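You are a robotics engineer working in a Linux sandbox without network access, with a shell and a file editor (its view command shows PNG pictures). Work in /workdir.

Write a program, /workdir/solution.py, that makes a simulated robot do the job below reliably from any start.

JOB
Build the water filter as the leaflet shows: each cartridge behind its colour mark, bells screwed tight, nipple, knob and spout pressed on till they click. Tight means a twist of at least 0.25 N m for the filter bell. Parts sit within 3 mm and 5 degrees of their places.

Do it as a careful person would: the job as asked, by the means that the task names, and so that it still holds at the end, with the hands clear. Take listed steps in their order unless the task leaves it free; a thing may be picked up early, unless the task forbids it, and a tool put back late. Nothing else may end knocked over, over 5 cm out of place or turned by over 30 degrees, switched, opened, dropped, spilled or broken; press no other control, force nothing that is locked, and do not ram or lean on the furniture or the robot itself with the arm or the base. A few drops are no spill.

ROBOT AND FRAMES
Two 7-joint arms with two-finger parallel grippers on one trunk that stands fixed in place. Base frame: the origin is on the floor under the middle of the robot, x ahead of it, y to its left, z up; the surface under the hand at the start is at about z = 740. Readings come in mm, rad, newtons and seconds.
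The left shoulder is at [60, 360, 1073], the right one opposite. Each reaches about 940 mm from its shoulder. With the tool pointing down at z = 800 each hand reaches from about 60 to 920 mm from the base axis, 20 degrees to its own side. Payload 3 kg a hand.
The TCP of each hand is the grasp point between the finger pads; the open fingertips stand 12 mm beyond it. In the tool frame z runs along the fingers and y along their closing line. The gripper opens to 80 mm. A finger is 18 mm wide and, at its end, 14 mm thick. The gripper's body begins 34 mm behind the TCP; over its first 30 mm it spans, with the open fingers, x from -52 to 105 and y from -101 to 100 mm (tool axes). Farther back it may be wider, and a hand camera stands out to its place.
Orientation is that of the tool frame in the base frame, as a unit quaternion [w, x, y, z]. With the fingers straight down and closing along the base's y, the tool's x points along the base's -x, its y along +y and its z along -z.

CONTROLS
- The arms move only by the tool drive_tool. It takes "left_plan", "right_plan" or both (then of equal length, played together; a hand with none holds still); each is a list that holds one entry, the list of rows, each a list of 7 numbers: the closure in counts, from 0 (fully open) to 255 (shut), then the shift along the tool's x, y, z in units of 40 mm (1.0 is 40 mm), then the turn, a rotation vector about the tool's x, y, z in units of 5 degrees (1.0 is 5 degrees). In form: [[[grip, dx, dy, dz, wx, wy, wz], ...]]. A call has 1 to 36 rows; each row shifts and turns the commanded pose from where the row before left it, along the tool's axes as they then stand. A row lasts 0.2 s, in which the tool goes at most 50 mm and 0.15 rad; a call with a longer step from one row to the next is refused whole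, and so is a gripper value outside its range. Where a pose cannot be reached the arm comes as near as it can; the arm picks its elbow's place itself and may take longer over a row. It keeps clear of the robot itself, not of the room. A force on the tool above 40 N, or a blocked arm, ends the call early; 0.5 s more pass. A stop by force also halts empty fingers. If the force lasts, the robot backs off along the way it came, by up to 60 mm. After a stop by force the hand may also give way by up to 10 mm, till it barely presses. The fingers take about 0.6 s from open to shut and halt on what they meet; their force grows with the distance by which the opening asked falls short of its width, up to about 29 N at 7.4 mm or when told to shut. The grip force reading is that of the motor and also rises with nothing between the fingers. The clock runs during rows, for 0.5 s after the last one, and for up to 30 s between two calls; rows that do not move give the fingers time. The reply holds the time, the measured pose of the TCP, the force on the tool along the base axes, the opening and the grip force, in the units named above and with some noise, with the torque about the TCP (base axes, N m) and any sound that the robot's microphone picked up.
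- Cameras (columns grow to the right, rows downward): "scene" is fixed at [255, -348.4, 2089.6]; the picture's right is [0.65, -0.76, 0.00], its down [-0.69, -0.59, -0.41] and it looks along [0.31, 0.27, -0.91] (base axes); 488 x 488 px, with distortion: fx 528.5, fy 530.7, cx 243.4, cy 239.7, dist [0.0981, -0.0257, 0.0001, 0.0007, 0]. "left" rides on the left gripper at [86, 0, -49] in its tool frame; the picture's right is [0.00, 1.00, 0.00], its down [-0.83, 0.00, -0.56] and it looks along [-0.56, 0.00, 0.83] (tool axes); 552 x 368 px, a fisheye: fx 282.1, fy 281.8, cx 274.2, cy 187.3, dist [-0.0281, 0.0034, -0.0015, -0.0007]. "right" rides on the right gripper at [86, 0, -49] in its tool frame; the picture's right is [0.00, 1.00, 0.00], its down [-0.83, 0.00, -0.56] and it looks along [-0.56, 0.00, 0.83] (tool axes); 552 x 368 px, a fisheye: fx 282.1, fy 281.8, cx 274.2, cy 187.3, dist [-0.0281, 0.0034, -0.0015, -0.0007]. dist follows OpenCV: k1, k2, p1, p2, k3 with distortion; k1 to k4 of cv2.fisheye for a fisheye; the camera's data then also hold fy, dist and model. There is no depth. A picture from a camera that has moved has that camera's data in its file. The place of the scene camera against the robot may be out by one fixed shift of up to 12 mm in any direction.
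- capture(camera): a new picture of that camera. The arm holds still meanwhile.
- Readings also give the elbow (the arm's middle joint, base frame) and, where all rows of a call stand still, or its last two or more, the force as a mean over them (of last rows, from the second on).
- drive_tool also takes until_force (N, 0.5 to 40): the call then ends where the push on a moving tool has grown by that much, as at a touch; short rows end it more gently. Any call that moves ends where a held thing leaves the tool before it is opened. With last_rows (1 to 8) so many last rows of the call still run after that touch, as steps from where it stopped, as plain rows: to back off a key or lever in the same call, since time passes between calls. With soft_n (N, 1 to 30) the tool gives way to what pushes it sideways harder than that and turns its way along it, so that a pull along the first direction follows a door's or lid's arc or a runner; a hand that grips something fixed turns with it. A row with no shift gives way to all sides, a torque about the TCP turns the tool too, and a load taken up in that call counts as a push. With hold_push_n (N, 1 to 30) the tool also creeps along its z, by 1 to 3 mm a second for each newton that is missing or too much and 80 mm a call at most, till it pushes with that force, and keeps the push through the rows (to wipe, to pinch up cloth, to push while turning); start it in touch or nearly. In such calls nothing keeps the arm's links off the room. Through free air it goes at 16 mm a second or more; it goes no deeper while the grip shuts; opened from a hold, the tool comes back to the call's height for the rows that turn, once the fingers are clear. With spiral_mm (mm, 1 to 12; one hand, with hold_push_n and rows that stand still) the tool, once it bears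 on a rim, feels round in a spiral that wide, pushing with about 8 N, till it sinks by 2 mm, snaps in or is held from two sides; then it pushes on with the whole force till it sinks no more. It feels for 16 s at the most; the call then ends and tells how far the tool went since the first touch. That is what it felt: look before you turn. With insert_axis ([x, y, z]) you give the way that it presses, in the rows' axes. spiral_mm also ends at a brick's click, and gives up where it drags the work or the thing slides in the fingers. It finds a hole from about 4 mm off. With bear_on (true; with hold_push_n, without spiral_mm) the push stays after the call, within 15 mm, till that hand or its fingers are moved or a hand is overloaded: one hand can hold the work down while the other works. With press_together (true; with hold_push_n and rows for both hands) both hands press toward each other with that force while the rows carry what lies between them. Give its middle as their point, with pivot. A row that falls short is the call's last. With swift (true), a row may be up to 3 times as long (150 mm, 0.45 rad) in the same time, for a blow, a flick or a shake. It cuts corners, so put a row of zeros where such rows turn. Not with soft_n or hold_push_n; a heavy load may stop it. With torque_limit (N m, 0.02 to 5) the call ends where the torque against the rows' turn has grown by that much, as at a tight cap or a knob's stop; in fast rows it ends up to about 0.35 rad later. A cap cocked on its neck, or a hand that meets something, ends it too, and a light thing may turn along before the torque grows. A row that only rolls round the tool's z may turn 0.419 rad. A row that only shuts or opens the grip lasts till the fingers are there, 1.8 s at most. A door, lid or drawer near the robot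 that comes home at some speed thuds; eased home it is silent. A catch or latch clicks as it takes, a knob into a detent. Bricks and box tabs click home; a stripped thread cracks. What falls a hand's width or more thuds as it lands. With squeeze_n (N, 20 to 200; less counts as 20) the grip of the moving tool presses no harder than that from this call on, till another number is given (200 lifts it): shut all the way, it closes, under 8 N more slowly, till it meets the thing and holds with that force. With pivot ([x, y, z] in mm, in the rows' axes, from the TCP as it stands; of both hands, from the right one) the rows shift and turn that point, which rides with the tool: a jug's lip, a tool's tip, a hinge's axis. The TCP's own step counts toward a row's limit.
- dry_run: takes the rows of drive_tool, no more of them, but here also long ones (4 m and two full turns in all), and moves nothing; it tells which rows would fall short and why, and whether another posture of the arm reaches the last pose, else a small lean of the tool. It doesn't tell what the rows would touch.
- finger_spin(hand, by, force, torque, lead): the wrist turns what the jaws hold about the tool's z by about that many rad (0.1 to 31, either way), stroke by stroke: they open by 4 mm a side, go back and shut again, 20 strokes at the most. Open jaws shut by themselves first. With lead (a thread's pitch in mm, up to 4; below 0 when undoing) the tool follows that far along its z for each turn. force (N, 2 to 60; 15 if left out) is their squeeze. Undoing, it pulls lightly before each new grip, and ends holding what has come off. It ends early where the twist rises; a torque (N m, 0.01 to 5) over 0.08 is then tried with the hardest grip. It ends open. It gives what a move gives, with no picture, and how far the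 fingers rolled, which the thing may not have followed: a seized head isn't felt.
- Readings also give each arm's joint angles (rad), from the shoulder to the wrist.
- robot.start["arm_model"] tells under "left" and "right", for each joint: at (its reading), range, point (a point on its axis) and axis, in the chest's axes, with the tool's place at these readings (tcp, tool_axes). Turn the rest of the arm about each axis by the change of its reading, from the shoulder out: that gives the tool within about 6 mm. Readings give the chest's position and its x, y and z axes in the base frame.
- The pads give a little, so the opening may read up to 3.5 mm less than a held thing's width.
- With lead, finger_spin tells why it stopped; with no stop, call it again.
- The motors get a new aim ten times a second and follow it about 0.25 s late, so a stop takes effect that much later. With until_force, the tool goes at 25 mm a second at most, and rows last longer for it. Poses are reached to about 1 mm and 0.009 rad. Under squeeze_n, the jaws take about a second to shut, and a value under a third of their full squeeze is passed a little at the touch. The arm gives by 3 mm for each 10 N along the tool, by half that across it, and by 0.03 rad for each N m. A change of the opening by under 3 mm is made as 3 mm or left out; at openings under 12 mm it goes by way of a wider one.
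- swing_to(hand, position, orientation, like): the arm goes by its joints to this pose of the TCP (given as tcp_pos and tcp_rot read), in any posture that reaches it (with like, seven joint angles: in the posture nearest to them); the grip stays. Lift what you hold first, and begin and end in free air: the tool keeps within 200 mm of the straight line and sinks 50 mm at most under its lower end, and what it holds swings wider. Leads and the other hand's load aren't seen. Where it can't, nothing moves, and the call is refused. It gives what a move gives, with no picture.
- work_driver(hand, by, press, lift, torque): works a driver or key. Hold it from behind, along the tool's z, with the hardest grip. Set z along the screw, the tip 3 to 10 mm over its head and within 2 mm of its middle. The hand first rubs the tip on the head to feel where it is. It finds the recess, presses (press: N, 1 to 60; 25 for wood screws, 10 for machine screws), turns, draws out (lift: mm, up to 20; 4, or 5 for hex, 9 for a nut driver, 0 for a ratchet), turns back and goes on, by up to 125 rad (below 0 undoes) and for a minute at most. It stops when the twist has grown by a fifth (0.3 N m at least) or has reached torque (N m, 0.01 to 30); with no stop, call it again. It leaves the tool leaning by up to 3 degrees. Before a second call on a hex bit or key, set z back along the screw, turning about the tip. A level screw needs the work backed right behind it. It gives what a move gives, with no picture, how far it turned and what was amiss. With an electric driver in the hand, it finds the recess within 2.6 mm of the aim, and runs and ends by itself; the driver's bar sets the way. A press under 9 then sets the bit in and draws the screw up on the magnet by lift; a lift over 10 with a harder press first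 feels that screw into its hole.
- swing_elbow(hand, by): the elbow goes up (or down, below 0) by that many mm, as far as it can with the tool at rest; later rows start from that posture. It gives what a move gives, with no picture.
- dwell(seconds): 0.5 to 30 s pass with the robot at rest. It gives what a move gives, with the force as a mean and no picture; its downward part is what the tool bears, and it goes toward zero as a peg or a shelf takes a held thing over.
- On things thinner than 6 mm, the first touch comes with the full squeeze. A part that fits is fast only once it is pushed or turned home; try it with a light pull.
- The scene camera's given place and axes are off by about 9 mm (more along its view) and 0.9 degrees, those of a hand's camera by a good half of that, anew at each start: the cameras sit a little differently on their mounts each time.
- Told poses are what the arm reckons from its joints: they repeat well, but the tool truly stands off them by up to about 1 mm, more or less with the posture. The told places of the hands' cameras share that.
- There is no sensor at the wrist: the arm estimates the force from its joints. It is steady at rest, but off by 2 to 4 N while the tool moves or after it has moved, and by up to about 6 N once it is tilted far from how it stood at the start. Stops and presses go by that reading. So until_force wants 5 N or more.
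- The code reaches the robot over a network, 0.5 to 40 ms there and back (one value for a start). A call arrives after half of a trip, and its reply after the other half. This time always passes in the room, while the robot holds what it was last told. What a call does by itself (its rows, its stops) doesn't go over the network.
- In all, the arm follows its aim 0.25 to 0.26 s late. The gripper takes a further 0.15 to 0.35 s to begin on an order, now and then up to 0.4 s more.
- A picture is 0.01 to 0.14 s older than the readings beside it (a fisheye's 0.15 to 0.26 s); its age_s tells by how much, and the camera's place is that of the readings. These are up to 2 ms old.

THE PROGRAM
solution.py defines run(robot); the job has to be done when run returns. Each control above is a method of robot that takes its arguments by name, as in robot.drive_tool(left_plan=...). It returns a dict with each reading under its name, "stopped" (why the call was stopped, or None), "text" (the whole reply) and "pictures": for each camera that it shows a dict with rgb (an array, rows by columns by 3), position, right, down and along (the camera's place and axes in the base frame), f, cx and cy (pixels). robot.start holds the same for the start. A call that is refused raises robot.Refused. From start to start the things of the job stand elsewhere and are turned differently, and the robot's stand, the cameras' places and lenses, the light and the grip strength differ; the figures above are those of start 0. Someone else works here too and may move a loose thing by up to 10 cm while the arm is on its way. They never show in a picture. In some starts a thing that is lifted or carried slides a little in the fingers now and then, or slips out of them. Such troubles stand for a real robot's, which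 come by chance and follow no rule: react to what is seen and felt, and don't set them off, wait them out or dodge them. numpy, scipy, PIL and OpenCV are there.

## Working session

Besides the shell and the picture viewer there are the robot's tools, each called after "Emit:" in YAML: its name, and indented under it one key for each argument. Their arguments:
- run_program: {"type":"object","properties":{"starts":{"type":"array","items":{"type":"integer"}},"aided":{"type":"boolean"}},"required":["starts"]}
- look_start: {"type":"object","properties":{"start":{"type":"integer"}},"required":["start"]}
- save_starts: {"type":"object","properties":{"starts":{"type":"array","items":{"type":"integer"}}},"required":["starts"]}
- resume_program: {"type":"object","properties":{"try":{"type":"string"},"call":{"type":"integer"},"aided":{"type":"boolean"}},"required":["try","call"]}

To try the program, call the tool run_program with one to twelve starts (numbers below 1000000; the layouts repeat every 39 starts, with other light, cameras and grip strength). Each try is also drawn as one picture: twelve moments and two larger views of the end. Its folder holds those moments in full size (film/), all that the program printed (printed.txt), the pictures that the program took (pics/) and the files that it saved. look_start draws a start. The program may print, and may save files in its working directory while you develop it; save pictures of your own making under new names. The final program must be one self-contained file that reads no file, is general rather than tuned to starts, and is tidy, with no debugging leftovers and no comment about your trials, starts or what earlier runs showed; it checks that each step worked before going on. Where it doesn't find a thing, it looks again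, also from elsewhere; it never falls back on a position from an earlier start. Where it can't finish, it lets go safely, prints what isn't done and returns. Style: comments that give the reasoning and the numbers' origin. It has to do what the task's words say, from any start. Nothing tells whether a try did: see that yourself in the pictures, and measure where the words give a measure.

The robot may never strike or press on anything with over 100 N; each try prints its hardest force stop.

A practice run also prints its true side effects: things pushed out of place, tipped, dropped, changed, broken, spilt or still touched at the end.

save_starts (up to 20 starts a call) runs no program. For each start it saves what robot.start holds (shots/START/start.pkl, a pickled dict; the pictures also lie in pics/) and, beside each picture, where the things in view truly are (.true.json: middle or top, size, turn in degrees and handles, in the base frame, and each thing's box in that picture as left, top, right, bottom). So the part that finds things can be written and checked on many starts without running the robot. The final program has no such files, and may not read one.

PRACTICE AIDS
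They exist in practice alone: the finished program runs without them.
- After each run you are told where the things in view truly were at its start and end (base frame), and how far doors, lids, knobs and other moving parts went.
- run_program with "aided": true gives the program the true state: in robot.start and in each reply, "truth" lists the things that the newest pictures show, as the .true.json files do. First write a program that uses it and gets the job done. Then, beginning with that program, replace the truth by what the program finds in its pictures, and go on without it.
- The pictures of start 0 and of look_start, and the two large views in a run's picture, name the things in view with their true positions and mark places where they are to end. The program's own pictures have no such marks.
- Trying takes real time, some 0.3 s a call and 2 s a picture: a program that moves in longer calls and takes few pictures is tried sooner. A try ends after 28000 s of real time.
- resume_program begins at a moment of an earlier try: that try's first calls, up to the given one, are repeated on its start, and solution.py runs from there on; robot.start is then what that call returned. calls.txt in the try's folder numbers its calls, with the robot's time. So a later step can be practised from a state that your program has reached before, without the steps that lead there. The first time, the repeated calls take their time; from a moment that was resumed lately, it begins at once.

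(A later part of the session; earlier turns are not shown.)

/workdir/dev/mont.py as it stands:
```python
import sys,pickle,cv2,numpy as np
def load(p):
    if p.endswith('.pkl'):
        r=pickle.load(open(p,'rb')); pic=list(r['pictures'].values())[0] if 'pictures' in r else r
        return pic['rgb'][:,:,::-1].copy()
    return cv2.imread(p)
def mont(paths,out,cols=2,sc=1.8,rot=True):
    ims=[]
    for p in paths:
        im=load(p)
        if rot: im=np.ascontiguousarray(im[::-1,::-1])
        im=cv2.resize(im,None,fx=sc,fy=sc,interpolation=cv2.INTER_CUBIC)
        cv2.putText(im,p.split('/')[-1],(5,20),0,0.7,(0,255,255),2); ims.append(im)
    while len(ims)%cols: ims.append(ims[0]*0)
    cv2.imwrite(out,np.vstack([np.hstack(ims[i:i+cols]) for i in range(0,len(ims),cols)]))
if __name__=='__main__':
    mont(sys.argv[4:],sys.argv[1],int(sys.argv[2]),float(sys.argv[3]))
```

```bash
cd /workdir; ls runs; grep -A4 REACH runs/016*/printed.txt | cut -c1-200
```

```text
003_start0
004_start0
005_start0
006_start0
007_start0
008_start0
009_start0
010_start0
011_start0
012_start0
013_start0
014_start0
015_start0
016_start12
016_start13
016_start22
016_start27
016_start31
016_start7
runs/016_start12/printed.txt:REACH right 789.3655112120268 700 5
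runs/016_start12/printed.txt-19.3 r go p[ 760.1    5.7 1019.6] e[ 0.61 -0.11 -0.4 ][ 0.09 -0.06 -0.03] F[0.9, -2.6, -1.2] M[0.32, 0.05, -0.02] o80.0 g0.0 
runs/016_start12/printed.txt-   q [0.379, 0.853, 0.192, 0.942, -0.152, 1.269, 0.056] [325.0, -237.9, 1220.2]
runs/016_start12/printed.txt-21.0 r go p[759.9   5.5 890. ] e[ 0.41 -0.31  0.  ][ 0.09 -0.06 -0.03] F[1.3, -2.3, -1.7] M[0.32, 0.07, 0.08] o80.0 g0.0 
runs/016_start12/printed.txt-   q [0.374, 0.953, 0.175, 1.1, -0.166, 1.012, 0.07] [337.9, -235.0, 1189.9]
runs/016_start12/printed.txt:REACH right 789.3655112120268 712 2
runs/016_start12/printed.txt-22.7 r go p[ 759.5    5.6 1019.4] e[ 0.01 -0.21 -0.6 ][ 0.12 -0.09 -0.06] F[0.2, -2.8, -1.1] M[0.31, 0.05, -0.13] o80.0 g0.2 
runs/016_start12/printed.txt-   q [0.398, 0.925, 0.18, 0.801, -0.145, 1.384, 0.045] [331.9, -229.8, 1198.0]
runs/016_start12/printed.txt-24.4 r go p[760.    5.5 889.5] e[ 0.51 -0.31 -0.5 ][0.07 0.13 0.05] F[0.0, -1.6, -0.6] M[0.16, -0.03, 0.09] o80.0 g0.2 
runs/016_start12/printed.txt-   q [0.387, 1.005, 0.168, 0.99, -0.154, 1.122, 0.058] [342.1, -230.1, 1173.0]
--
runs/016_start12/printed.txt:REACH left 878.1841788831662 700 33
runs/016_start12/printed.txt-45.1 l go p[ 762.7 -167.3  899.4] e[ 0.2  -0.33 -0.6 ][ 0.09  0.26 -0.1 ] F[-1.8, -0.4, -0.9] M[0.12, -0.17, 0.14] o80.0 g0.0 
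runs/016_start12/printed.txt-   q [0.497, 1.11, 0.244, 0.991, -0.344, 0.497, 0.155] [330.0, 189.9, 1141.9]
runs/016_start12/printed.txt-46.6 l go p[ 762.  -167.2  849.9] e[-0.5  -0.23 -0.1 ][ 0.09  0.26 -0.1 ] F[-1.2, -0.2, -0.1] M[0.12, -0.07, 0.1] o80.0 g0.1 
runs/016_start12/printed.txt-   q [0.511, 1.208, 0.227, 0.937, -0.347, 0.449, 0.157] [333.2, 185.1, 1110.1]
runs/016_start12/printed.txt:REACH left 878.1841788831662 712 27
runs/016_start12/printed.txt-48.1 l go p[ 762.  -167.   899.4] e[-0.5  -0.03 -0.6 ][-0.06  0.18 -0.11] F[-1.7, -0.2, -0.5] M[0.23, -0.11, 0.09] o80.0 g0.1 
runs/016_start12/printed.txt-   q [0.517, 1.162, 0.257, 0.845, -0.309, 0.691, 0.112] [330.0, 183.0, 1125.0]
runs/016_start12/printed.txt-49.6 l go p[ 762.3 -167.   849.2] e[-0.2  -0.03 -0.8 ][-0.06  0.18 -0.11] F[-1.7, -0.7, -0.9] M[0.28, -0.12, 0.17] o80.0 g0.1 
runs/016_start12/printed.txt-   q [0.531, 1.271, 0.243, 0.773, -0.309, 0.651, 0.106] [331.0, 178.1, 1089.9]
--
runs/016_start13/printed.txt:REACH right 859.3900587885604 700 25
runs/016_start13/printed.txt-19.0 r go p[ 783.5  103.5 1019.7] e[ 0.01 -0.31 -0.3 ][ 0.07 -0.13 -0.07] F[-1.1, 0.5, -0.7] M[-0.08, -0.02, 0.22] o79.9 g0.1 
runs/016_start13/printed.txt-   q [0.452, 0.922, 0.215, 0.949, -0.216, 0.848, 0.084] [322.0, -212.9, 1199.9]
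runs/016_start13/printed.txt-20.8 r go p[783.4 103.1 889.9] e[-0.09 -0.71 -0.1 ][ 0.07 -0.13 -0.07] F[-0.8, 1.7, 0.1] M[-0.2, -0.09, 0.0] o79.9 g0.1 
runs/016_start13/printed.txt-   q [0.459, 1.07, 0.185, 1.018, -0.236, 0.632, 0.105] [337.0, -206.0, 1154.0]
runs/016_start13/printed.txt:REACH right 859.3900587885604 712 21
runs/016_start13/printed.txt-22.5 r go p[ 783.  103. 1020.] e[-0.49 -0.81  0.  ][ 0.02 -0.12 -0.08] F[-1.4, 0.1, 0.7] M[-0.15, 0.06, 0.2] o79.9 g0.1 
runs/016_start13/printed.txt-   q [0.478, 0.998, 0.202, 0.778, -0.199, 1.009, 0.063] [327.0, -203.2, 1176.0]
runs/016_start13/printed.txt-24.2 r go p[783.  103.5 890.1] e[-0.49 -0.31  0.1 ][ 0.02 -0.12 -0.08] F[-1.3, 1.4, -0.5] M[-0.26, -0.05, 0.29] o79.9 g0.0 
runs/016_start13/printed.txt-   q [0.476, 1.117, 0.18, 0.897, -0.213, 0.773, 0.082] [336.9, -199.8, 1139.0]
--
runs/016_start13/printed.txt:REACH left 843.6954015025341 700 18
runs/016_start13/printed.txt-44.6 l go p[786.5 -69.5 900.2] e[-0.   -0.53  0.2 ][-0.19  0.03 -0.13] F[-0.3, -1.5, -0.4] M[-0.04, 0.09, 0.1] o79.9 g0.2 
runs/016_start13/printed.txt-   q [0.405, 1.054, 0.229, 0.974, -0.248, 0.819, 0.096] [341.9, 219.0, 1159.0]
runs/016_start13/printed.txt-46.1 l go p[786.6 -69.5 850.2] e[ 0.1  -0.53  0.2 ][-0.19  0.03 -0.13] F[-0.6, 0.7, 0.3] M[-0.23, -0.02, 0.14] o79.9 g0.1 
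runs/016_start13/printed.txt-   q [0.414, 1.138, 0.215, 0.949, -0.253, 0.759, 0.098] [346.1, 215.0, 1132.1]
runs/016_start13/printed.txt:REACH left 843.6954015025341 712 14
runs/016_start13/printed.txt-47.7 l go p[786.1 -69.3 899.9] e[-0.4  -0.33 -0.1 ][ 0.08  0.16 -0.17] F[-0.6, 0.6, -0.3] M[-0.12, -0.2, 0.03] o79.9 g0.1 
runs/016_start13/printed.txt-   q [0.431, 1.127, 0.222, 0.808, -0.232, 0.981, 0.073] [342.9, 209.9, 1136.0]
runs/016_start13/printed.txt-49.2 l go p[786.2 -69.6 849.8] e[-0.3  -0.63 -0.2 ][ 0.08  0.16 -0.17] F[-0.5, 0.2, 1.2] M[-0.14, -0.01, 0.01] o79.9 g0.1 
runs/016_start13/printed.txt-   q [0.438, 1.211, 0.211, 0.785, -0.236, 0.922, 0.073] [346.0, 206.9, 1108.9]
--
runs/016_start22/printed.txt:REACH right 729.3019387312705 700 0
runs/016_start22/printed.txt-19.4 r go p[ 718.1  -45.9 1020. ] e[ 0.1  -0.41  0.  ][ 0.14 -0.09  0.11] F[0.2, -0.2, -1.1] M[-0.16, -0.02, 0.03] o80.0 g0.0 
runs/016_start22/printed.txt-   q [0.276, 0.637, 0.239, 1.295, -0.148, 1.223, 0.072] [298.1, -273.1, 1278.9]
runs/016_start22/printed.txt-21.1 r go p[717.6 -45.5 890.3] e[-0.4  -0.01  0.3 ][ 0.14 -0.09  0.11] F[-0.3, -1.7, -2.6] M[0.14, -0.02, 0.07] o80.0 g0.1 
runs/016_start22/printed.txt-   q [0.284, 0.77, 0.213, 1.412, -0.176, 0.976, 0.089] [322.0, -265.2, 1244.1]
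runs/016_start22/printed.txt:REACH right 729.3019387312705 712 0
runs/016_start22/printed.txt-22.8 r go p[ 717.6  -45.8 1019.7] e[-0.4  -0.31 -0.3 ][ 0.14 -0.09  0.11] F[0.3, 0.2, -2.1] M[0.05, -0.16, -0.09] o80.0 g0.0 
runs/016_start22/printed.txt-   q [0.281, 0.635, 0.23, 1.297, -0.143, 1.222, 0.07] [297.1, -272.0, 1280.0]
runs/016_start22/printed.txt-24.5 r go p[718.  -46.2 890.1] e[-0.   -0.71  0.1 ][ 0.14 -0.09  0.11] F[-0.2, 1.3, -1.4] M[-0.34, -0.1, 0.02] o80.0 g0.1 
runs/016_start22/printed.txt-   q [0.29, 0.768, 0.206, 1.414, -0.169, 0.974, 0.086] [321.0, -265.0, 1244.0]
--
runs/016_start22/printed.txt:REACH left 871.4142563128385 700 29
runs/016_start22/printed.txt-45.2 l go p[ 711.9 -218.4  900.3] e[-0.07 -0.22  0.3 ][-0.09  0.16  0.01] F[0.6, 1.3, -0.1] M[-0.18, 0.07, -0.05] o80.0 g0.0 
runs/016_start22/printed.txt-   q [0.581, 1.096, 0.25, 0.983, -0.325, 0.585, 0.14] [313.9, 169.1, 1146.0]
runs/016_start22/printed.txt-46.7 l go p[ 712.  -218.6  850.1] e[ 0.03 -0.42  0.1 ][-0.09  0.16  0.01] F[-0.7, 0.7, 2.8] M[-0.16, 0.16, 0.02] o80.0 g0.2 
runs/016_start22/printed.txt-   q [0.593, 1.194, 0.234, 0.93, -0.328, 0.536, 0.14] [317.1, 163.0, 1114.2]
runs/016_start22/printed.txt:REACH left 871.4142563128385 712 24
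runs/016_start22/printed.txt-48.2 l go p[ 712.1 -218.7  900.7] e[ 0.13 -0.52  0.7 ][-0.03 -0.07 -0.12] F[2.5, 2.1, 1.8] M[-0.13, 0.34, -0.14] o80.0 g0.1 
runs/016_start22/printed.txt-   q [0.602, 1.157, 0.253, 0.831, -0.297, 0.757, 0.103] [312.9, 161.1, 1126.9]
runs/016_start22/printed.txt-49.7 l go p[ 712.1 -218.5  850.2] e[ 0.13 -0.32  0.2 ][-0.03 -0.07 -0.12] F[-0.6, 1.0, 1.1] M[-0.11, 0.06, 0.06] o80.0 g0.0 
runs/016_start22/printed.txt-   q [0.613, 1.253, 0.241, 0.78, -0.298, 0.709, 0.099] [315.0, 156.9, 1094.9]
--
runs/016_start27/printed.txt:REACH right 865.2841318168878 700 27
runs/016_start27/printed.txt-19.9 r go p[ 752.2  159.  1019.3] e[ 0.23 -0.52 -0.7 ][ 0.    0.19 -0.19] F[0.8, -0.5, -2.8] M[-0.14, 0.02, 0.06] o79.9 g0.2 
runs/016_start27/printed.txt-   q [0.506, 0.939, 0.255, 0.939, -0.26, 0.82, 0.103] [314.1, -195.9, 1195.0]
runs/016_start27/printed.txt-21.6 r go p[752.4 158.8 889. ] e[ 0.43 -0.72 -1.  ][ 0.    0.19 -0.19] F[1.4, 0.8, -1.5] M[-0.16, 0.18, -0.07] o79.9 g0.1 
runs/016_start27/printed.txt-   q [0.515, 1.094, 0.218, 0.991, -0.281, 0.609, 0.124] [327.8, -188.2, 1146.1]
runs/016_start27/printed.txt:REACH right 865.2841318168878 712 23
runs/016_start27/printed.txt-23.3 r go p[ 752.6  158.7 1019.6] e[ 0.63 -0.82 -0.4 ][-0.14  0.1  -0.15] F[0.8, 0.8, -1.9] M[-0.22, 0.09, 0.12] o79.9 g0.1 
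runs/016_start27/printed.txt-   q [0.538, 1.016, 0.239, 0.766, -0.239, 0.976, 0.077] [317.0, -184.0, 1171.0]
runs/016_start27/printed.txt-25.0 r go p[752.8 158.6 889.5] e[ 0.83 -0.92 -0.5 ][-0.14  0.1  -0.15] F[-0.7, 1.0, -0.5] M[-0.26, -0.01, -0.04] o79.9 g0.1 
runs/016_start27/printed.txt-   q [0.534, 1.14, 0.211, 0.874, -0.255, 0.745, 0.098] [327.0, -182.1, 1132.1]
--
runs/016_start27/printed.txt:REACH left 775.4425600998283 700 0
runs/016_start27/printed.txt-45.6 l go p[739.9 -12.9 900. ] e[-0.01 -0.04  0.  ][-0.11  0.03  0.03] F[-2.8, -1.4, -0.9] M[0.05, -0.26, 0.04] o79.9 g0.0 
runs/016_start27/printed.txt-   q [0.367, 0.955, 0.229, 1.058, -0.202, 1.15, 0.084] [336.9, 234.1, 1189.9]
runs/016_start27/printed.txt-47.1 l go p[739.7 -12.8 850.1] e[-0.21  0.06  0.1 ][-0.14 -0.08  0.03] F[-2.5, -1.4, 0.5] M[0.08, -0.34, 0.03] o79.9 g0.0 
runs/016_start27/printed.txt-   q [0.37, 1.021, 0.218, 1.066, -0.209, 1.073, 0.087] [344.1, 229.7, 1169.0]
runs/016_start27/printed.txt:REACH left 775.4425600998283 712 0
runs/016_start27/printed.txt-48.7 l go p[740.2 -13.2 900.4] e[ 0.29 -0.34  0.4 ][-0.14 -0.08  0.03] F[-4.1, -0.9, 0.4] M[-0.02, -0.3, 0.07] o79.9 g0.0 
runs/016_start27/printed.txt-   q [0.368, 0.955, 0.225, 1.056, -0.199, 1.148, 0.082] [336.9, 233.1, 1190.0]
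runs/016_start27/printed.txt-50.2 l go p[739.6 -12.7 850.1] e[-0.31  0.16  0.1 ][-0.14 -0.08  0.03] F[-1.1, 0.5, -1.1] M[-0.08, -0.02, 0.06] o79.9 g0.0 
runs/016_start27/printed.txt-   q [0.374, 1.021, 0.215, 1.068, -0.206, 1.072, 0.086] [344.0, 230.1, 1170.1]
--
runs/016_start31/printed.txt:REACH right 795.4206182894683 700 7
runs/016_start31/printed.txt-19.6 r go p[ 665.3  155.6 1019.7] e[ 0.3 -0.8 -0.3][ 0.12 -0.04 -0.05] F[0.3, 0.5, -1.0] M[-0.22, -0.09, -0.13] o80.0 g0.1 
runs/016_start31/printed.txt-   q [0.564, 0.85, 0.257, 0.967, -0.206, 1.222, 0.079] [294.0, -187.0, 1222.0]
runs/016_start31/printed.txt-21.4 r go p[664.5 156.  890.1] e[-0.5 -0.4  0.1][ 0.13 -0.04 -0.16] F[-0.7, -0.3, -1.3] M[-0.15, -0.16, 0.09] o80.0 g0.0 
runs/016_start31/printed.txt-   q [0.562, 0.958, 0.234, 1.112, -0.227, 0.97, 0.099] [307.8, -181.9, 1189.0]
runs/016_start31/printed.txt:REACH right 795.4206182894683 712 4
runs/016_start31/printed.txt-23.1 r go p[ 664.7  155.7 1019.9] e[-0.3 -0.7 -0.1][-0.04  0.08 -0.09] F[-0.4, -0.2, -0.3] M[-0.09, -0.16, -0.06] o80.0 g0.0 
runs/016_start31/printed.txt-   q [0.593, 0.927, 0.241, 0.813, -0.199, 1.351, 0.065] [298.1, -175.9, 1199.1]
runs/016_start31/printed.txt-24.8 r go p[665.6 155.9 890.1] e[ 0.6 -0.5  0.1][-0.04  0.08 -0.09] F[-0.6, -0.9, -1.4] M[0.11, -0.34, 0.05] o80.0 g0.1 
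runs/016_start31/printed.txt-   q [0.579, 1.009, 0.223, 1.002, -0.213, 1.084, 0.082] [310.0, -174.9, 1173.1]
--
runs/016_start31/printed.txt:REACH left 712.5320764709473 700 0
runs/016_start31/printed.txt-44.8 l go p[664.6 -16.5 900.3] e[-0.4 -0.1  0.3][ 0.22 -0.06 -0.16] F[0.5, -0.1, -0.8] M[0.09, 0.02, -0.12] o80.0 g0.0 
runs/016_start31/printed.txt-   q [0.295, 0.717, 0.332, 1.501, -0.269, 0.967, 0.147] [307.0, 256.9, 1259.9]
runs/016_start31/printed.txt-46.3 l go p[665.2 -16.7 850.7] e[ 0.2 -0.3  0.7][ 0.19 -0.17 -0.02] F[0.3, 0.0, -1.5] M[0.09, 0.0, -0.1] o80.0 g0.2 
runs/016_start31/printed.txt-   q [0.311, 0.796, 0.309, 1.501, -0.29, 0.89, 0.157] [320.0, 250.1, 1237.7]
runs/016_start31/printed.txt:REACH left 712.5320764709473 712 0
runs/016_start31/printed.txt-47.8 l go p[665.3 -17.1 900.3] e[ 0.3 -0.7  0.3][ 0.19 -0.17 -0.02] F[0.9, -1.0, -1.0] M[0.17, 0.01, -0.22] o80.0 g0.1 
runs/016_start31/printed.txt-   q [0.3, 0.719, 0.326, 1.497, -0.264, 0.967, 0.145] [307.2, 256.0, 1259.0]
runs/016_start31/printed.txt-49.3 l go p[665.  -16.7 850.2] e[ 0.  -0.3  0.2][ 0.19 -0.17 -0.02] F[0.3, -0.5, -0.2] M[0.07, 0.03, 0.0] o80.0 g0.1 
runs/016_start31/printed.txt-   q [0.29, 0.801, 0.335, 1.501, -0.312, 0.892, 0.171] [321.8, 254.0, 1236.9]
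--
runs/016_start7/printed.txt:REACH right 825.36837836205 700 15
runs/016_start7/printed.txt-21.1 r go p[ 733.2  116.5 1020.5] e[-0.8  0.1  0.5][ 0.17 -0.02  0.1 ] F[-1.2, 0.9, 0.9] M[-0.09, -0.19, -0.08] o80.0 g0.1 
runs/016_start7/printed.txt-   q [0.325, 0.932, 0.553, 0.949, -0.489, 1.101, 0.175] [325.9, -225.0, 1204.9]
runs/016_start7/printed.txt-22.9 r go p[733.2 116.6 890.4] e[-0.8  0.2  0.4][ 0.17 -0.02  0.1 ] F[-2.1, -0.6, 1.7] M[0.07, -0.22, 0.08] o80.0 g0.1 
runs/016_start7/printed.txt-   q [0.305, 1.066, 0.531, 1.056, -0.572, 0.881, 0.23] [344.1, -227.1, 1163.1]
runs/016_start7/printed.txt:REACH right 825.36837836205 712 12
runs/016_start7/printed.txt-24.6 r go p[ 733.6  116.3 1020.3] e[-0.4 -0.1  0.3][ 0.2  -0.1  -0.01] F[-0.3, 0.1, 0.6] M[0.01, -0.07, 0.07] o80.0 g0.0 
runs/016_start7/printed.txt-   q [0.365, 0.995, 0.55, 0.813, -0.489, 1.216, 0.152] [328.1, -210.9, 1185.9]
runs/016_start7/printed.txt-26.3 r go p[733.2 116.7 890.4] e[-0.8  0.3  0.4][ 0.2  -0.1  -0.01] F[0.0, -0.6, 1.2] M[0.1, 0.01, 0.05] o80.0 g0.1 
runs/016_start7/printed.txt-   q [0.349, 1.093, 0.494, 0.969, -0.515, 0.969, 0.19] [342.0, -216.0, 1154.0]
--
runs/016_start7/printed.txt:REACH left 792.2530908743745 700 2
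runs/016_start7/printed.txt-46.9 l go p[733.5 -56.4 900.5] e[-0.5  0.   0.5][-0.08  0.24  0.02] F[-0.2, -1.0, -1.9] M[0.15, 0.11, -0.01] o80.0 g0.0 
runs/016_start7/printed.txt-   q [0.417, 1.016, 0.251, 0.956, -0.229, 1.159, 0.084] [336.0, 215.0, 1171.0]
runs/016_start7/printed.txt-48.5 l go p[733.5 -57.5 850.3] e[-0.5 -1.1  0.3][-0.08  0.24  0.02] F[-1.0, 0.6, -1.0] M[-0.07, 0.05, 0.04] o80.0 g0.1 
runs/016_start7/printed.txt-   q [0.424, 1.087, 0.239, 0.955, -0.234, 1.089, 0.087] [341.1, 211.9, 1148.9]
runs/016_start7/printed.txt:REACH left 792.2530908743745 712 0
runs/016_start7/printed.txt-50.0 l go p[733.4 -57.  900.3] e[-0.6 -0.6  0.3][-0.17 -0.19  0.02] F[0.1, 0.1, 0.1] M[0.0, 0.01, -0.06] o80.0 g0.0 
runs/016_start7/printed.txt-   q [0.435, 1.056, 0.243, 0.874, -0.222, 1.229, 0.077] [337.1, 210.0, 1159.2]
runs/016_start7/printed.txt-51.5 l go p[733.8 -57.  850.4] e[-0.2 -0.6  0.4][-0.17 -0.19  0.02] F[-0.7, 0.3, 0.7] M[0.12, 0.03, -0.02] o80.0 g0.1 
runs/016_start7/printed.txt-   q [0.438, 1.126, 0.232, 0.876, -0.225, 1.157, 0.079] [341.8, 207.2, 1137.1]
```

```bash
cd /workdir; ls runs/004_start0 runs/007_start0 runs/008_start0 | tr '\n' ' '; python3 dev/mont.py v/a.png 3 0.9 runs/016_start{12,13,22}/survey_left.pkl runs/016_start{27,7,31}/survey_right.pkl runs/016_start13/cal_right{1,3,4}.pkl
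```

```text
runs/004_start0: cal_left0.pkl cal_left1.pkl cal_left2.pkl cal_left3.pkl cal_left4.pkl cal_left5.pkl cal_left6.pkl cal_left7.pkl cal_left8.pkl cal_right0.pkl cal_right1.pkl cal_right2.pkl cal_right3.pkl cal_right4.pkl cal_right5.pkl cal_right6.pkl cal_right7.pkl cal_right8.pkl calls.txt film film.png part_left00.pkl part_left01.pkl part_left10.pkl part_left11.pkl part_left20.pkl part_left21.pkl part_right00.pkl part_right01.pkl part_right02.pkl part_right10.pkl part_right11.pkl part_right12.pkl pics printed.txt solution.py  runs/007_start0: calls.txt film film.png pics printed.txt ring0a.pkl ring0b.pkl ring0c.pkl ring0d.pkl ring0e.pkl ring0f.pkl ring1a.pkl ring1b.pkl ring1c.pkl ring1d.pkl ring1e.pkl ring1f.pkl ring2a.pkl ring2b.pkl ring2c.pkl ring2d.pkl ring2e.pkl ring2f.pkl solution.py  runs/008_start0: bell0a.pkl bell0b.pkl bell0c.pkl bell0d.pkl bell0e.pkl calls.txt cart0a.pkl cart0b.pkl cart0c.pkl cart0d.pkl cart1a.pkl cart1b.pkl cart1c.pkl cart1d.pkl cart2a.pkl cart2b.pkl cart2c.pkl cart2d.pkl film film.png pics printed.txt ring0d.pkl ring0f.pkl ring1d.pkl ring1f.pkl ring2d.pkl ring2f.pkl solution.py 
```

View /workdir/v/a.png

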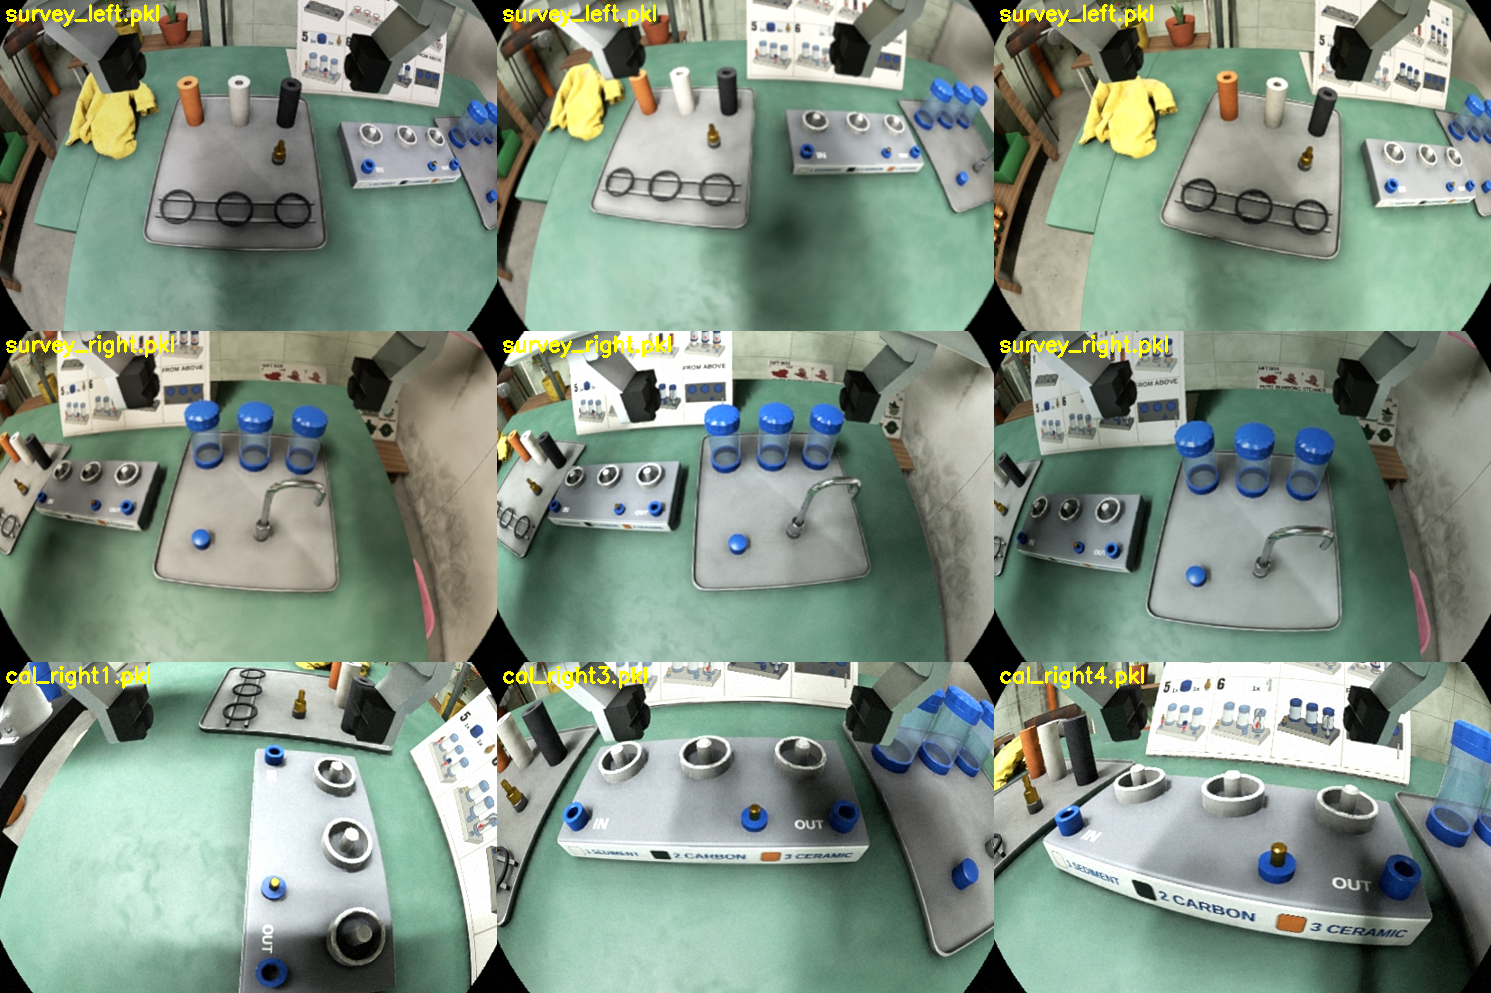

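```bash
cd /workdir; python3 dev/mont.py v/a.png 3 0.9 runs/007_start0/ring1{a,c}.pkl runs/008_start0/{ring1d,ring1f,cart0a,cart0c,bell0a,bell0c,bell0d}.pkl
```

```text
(no output)
```

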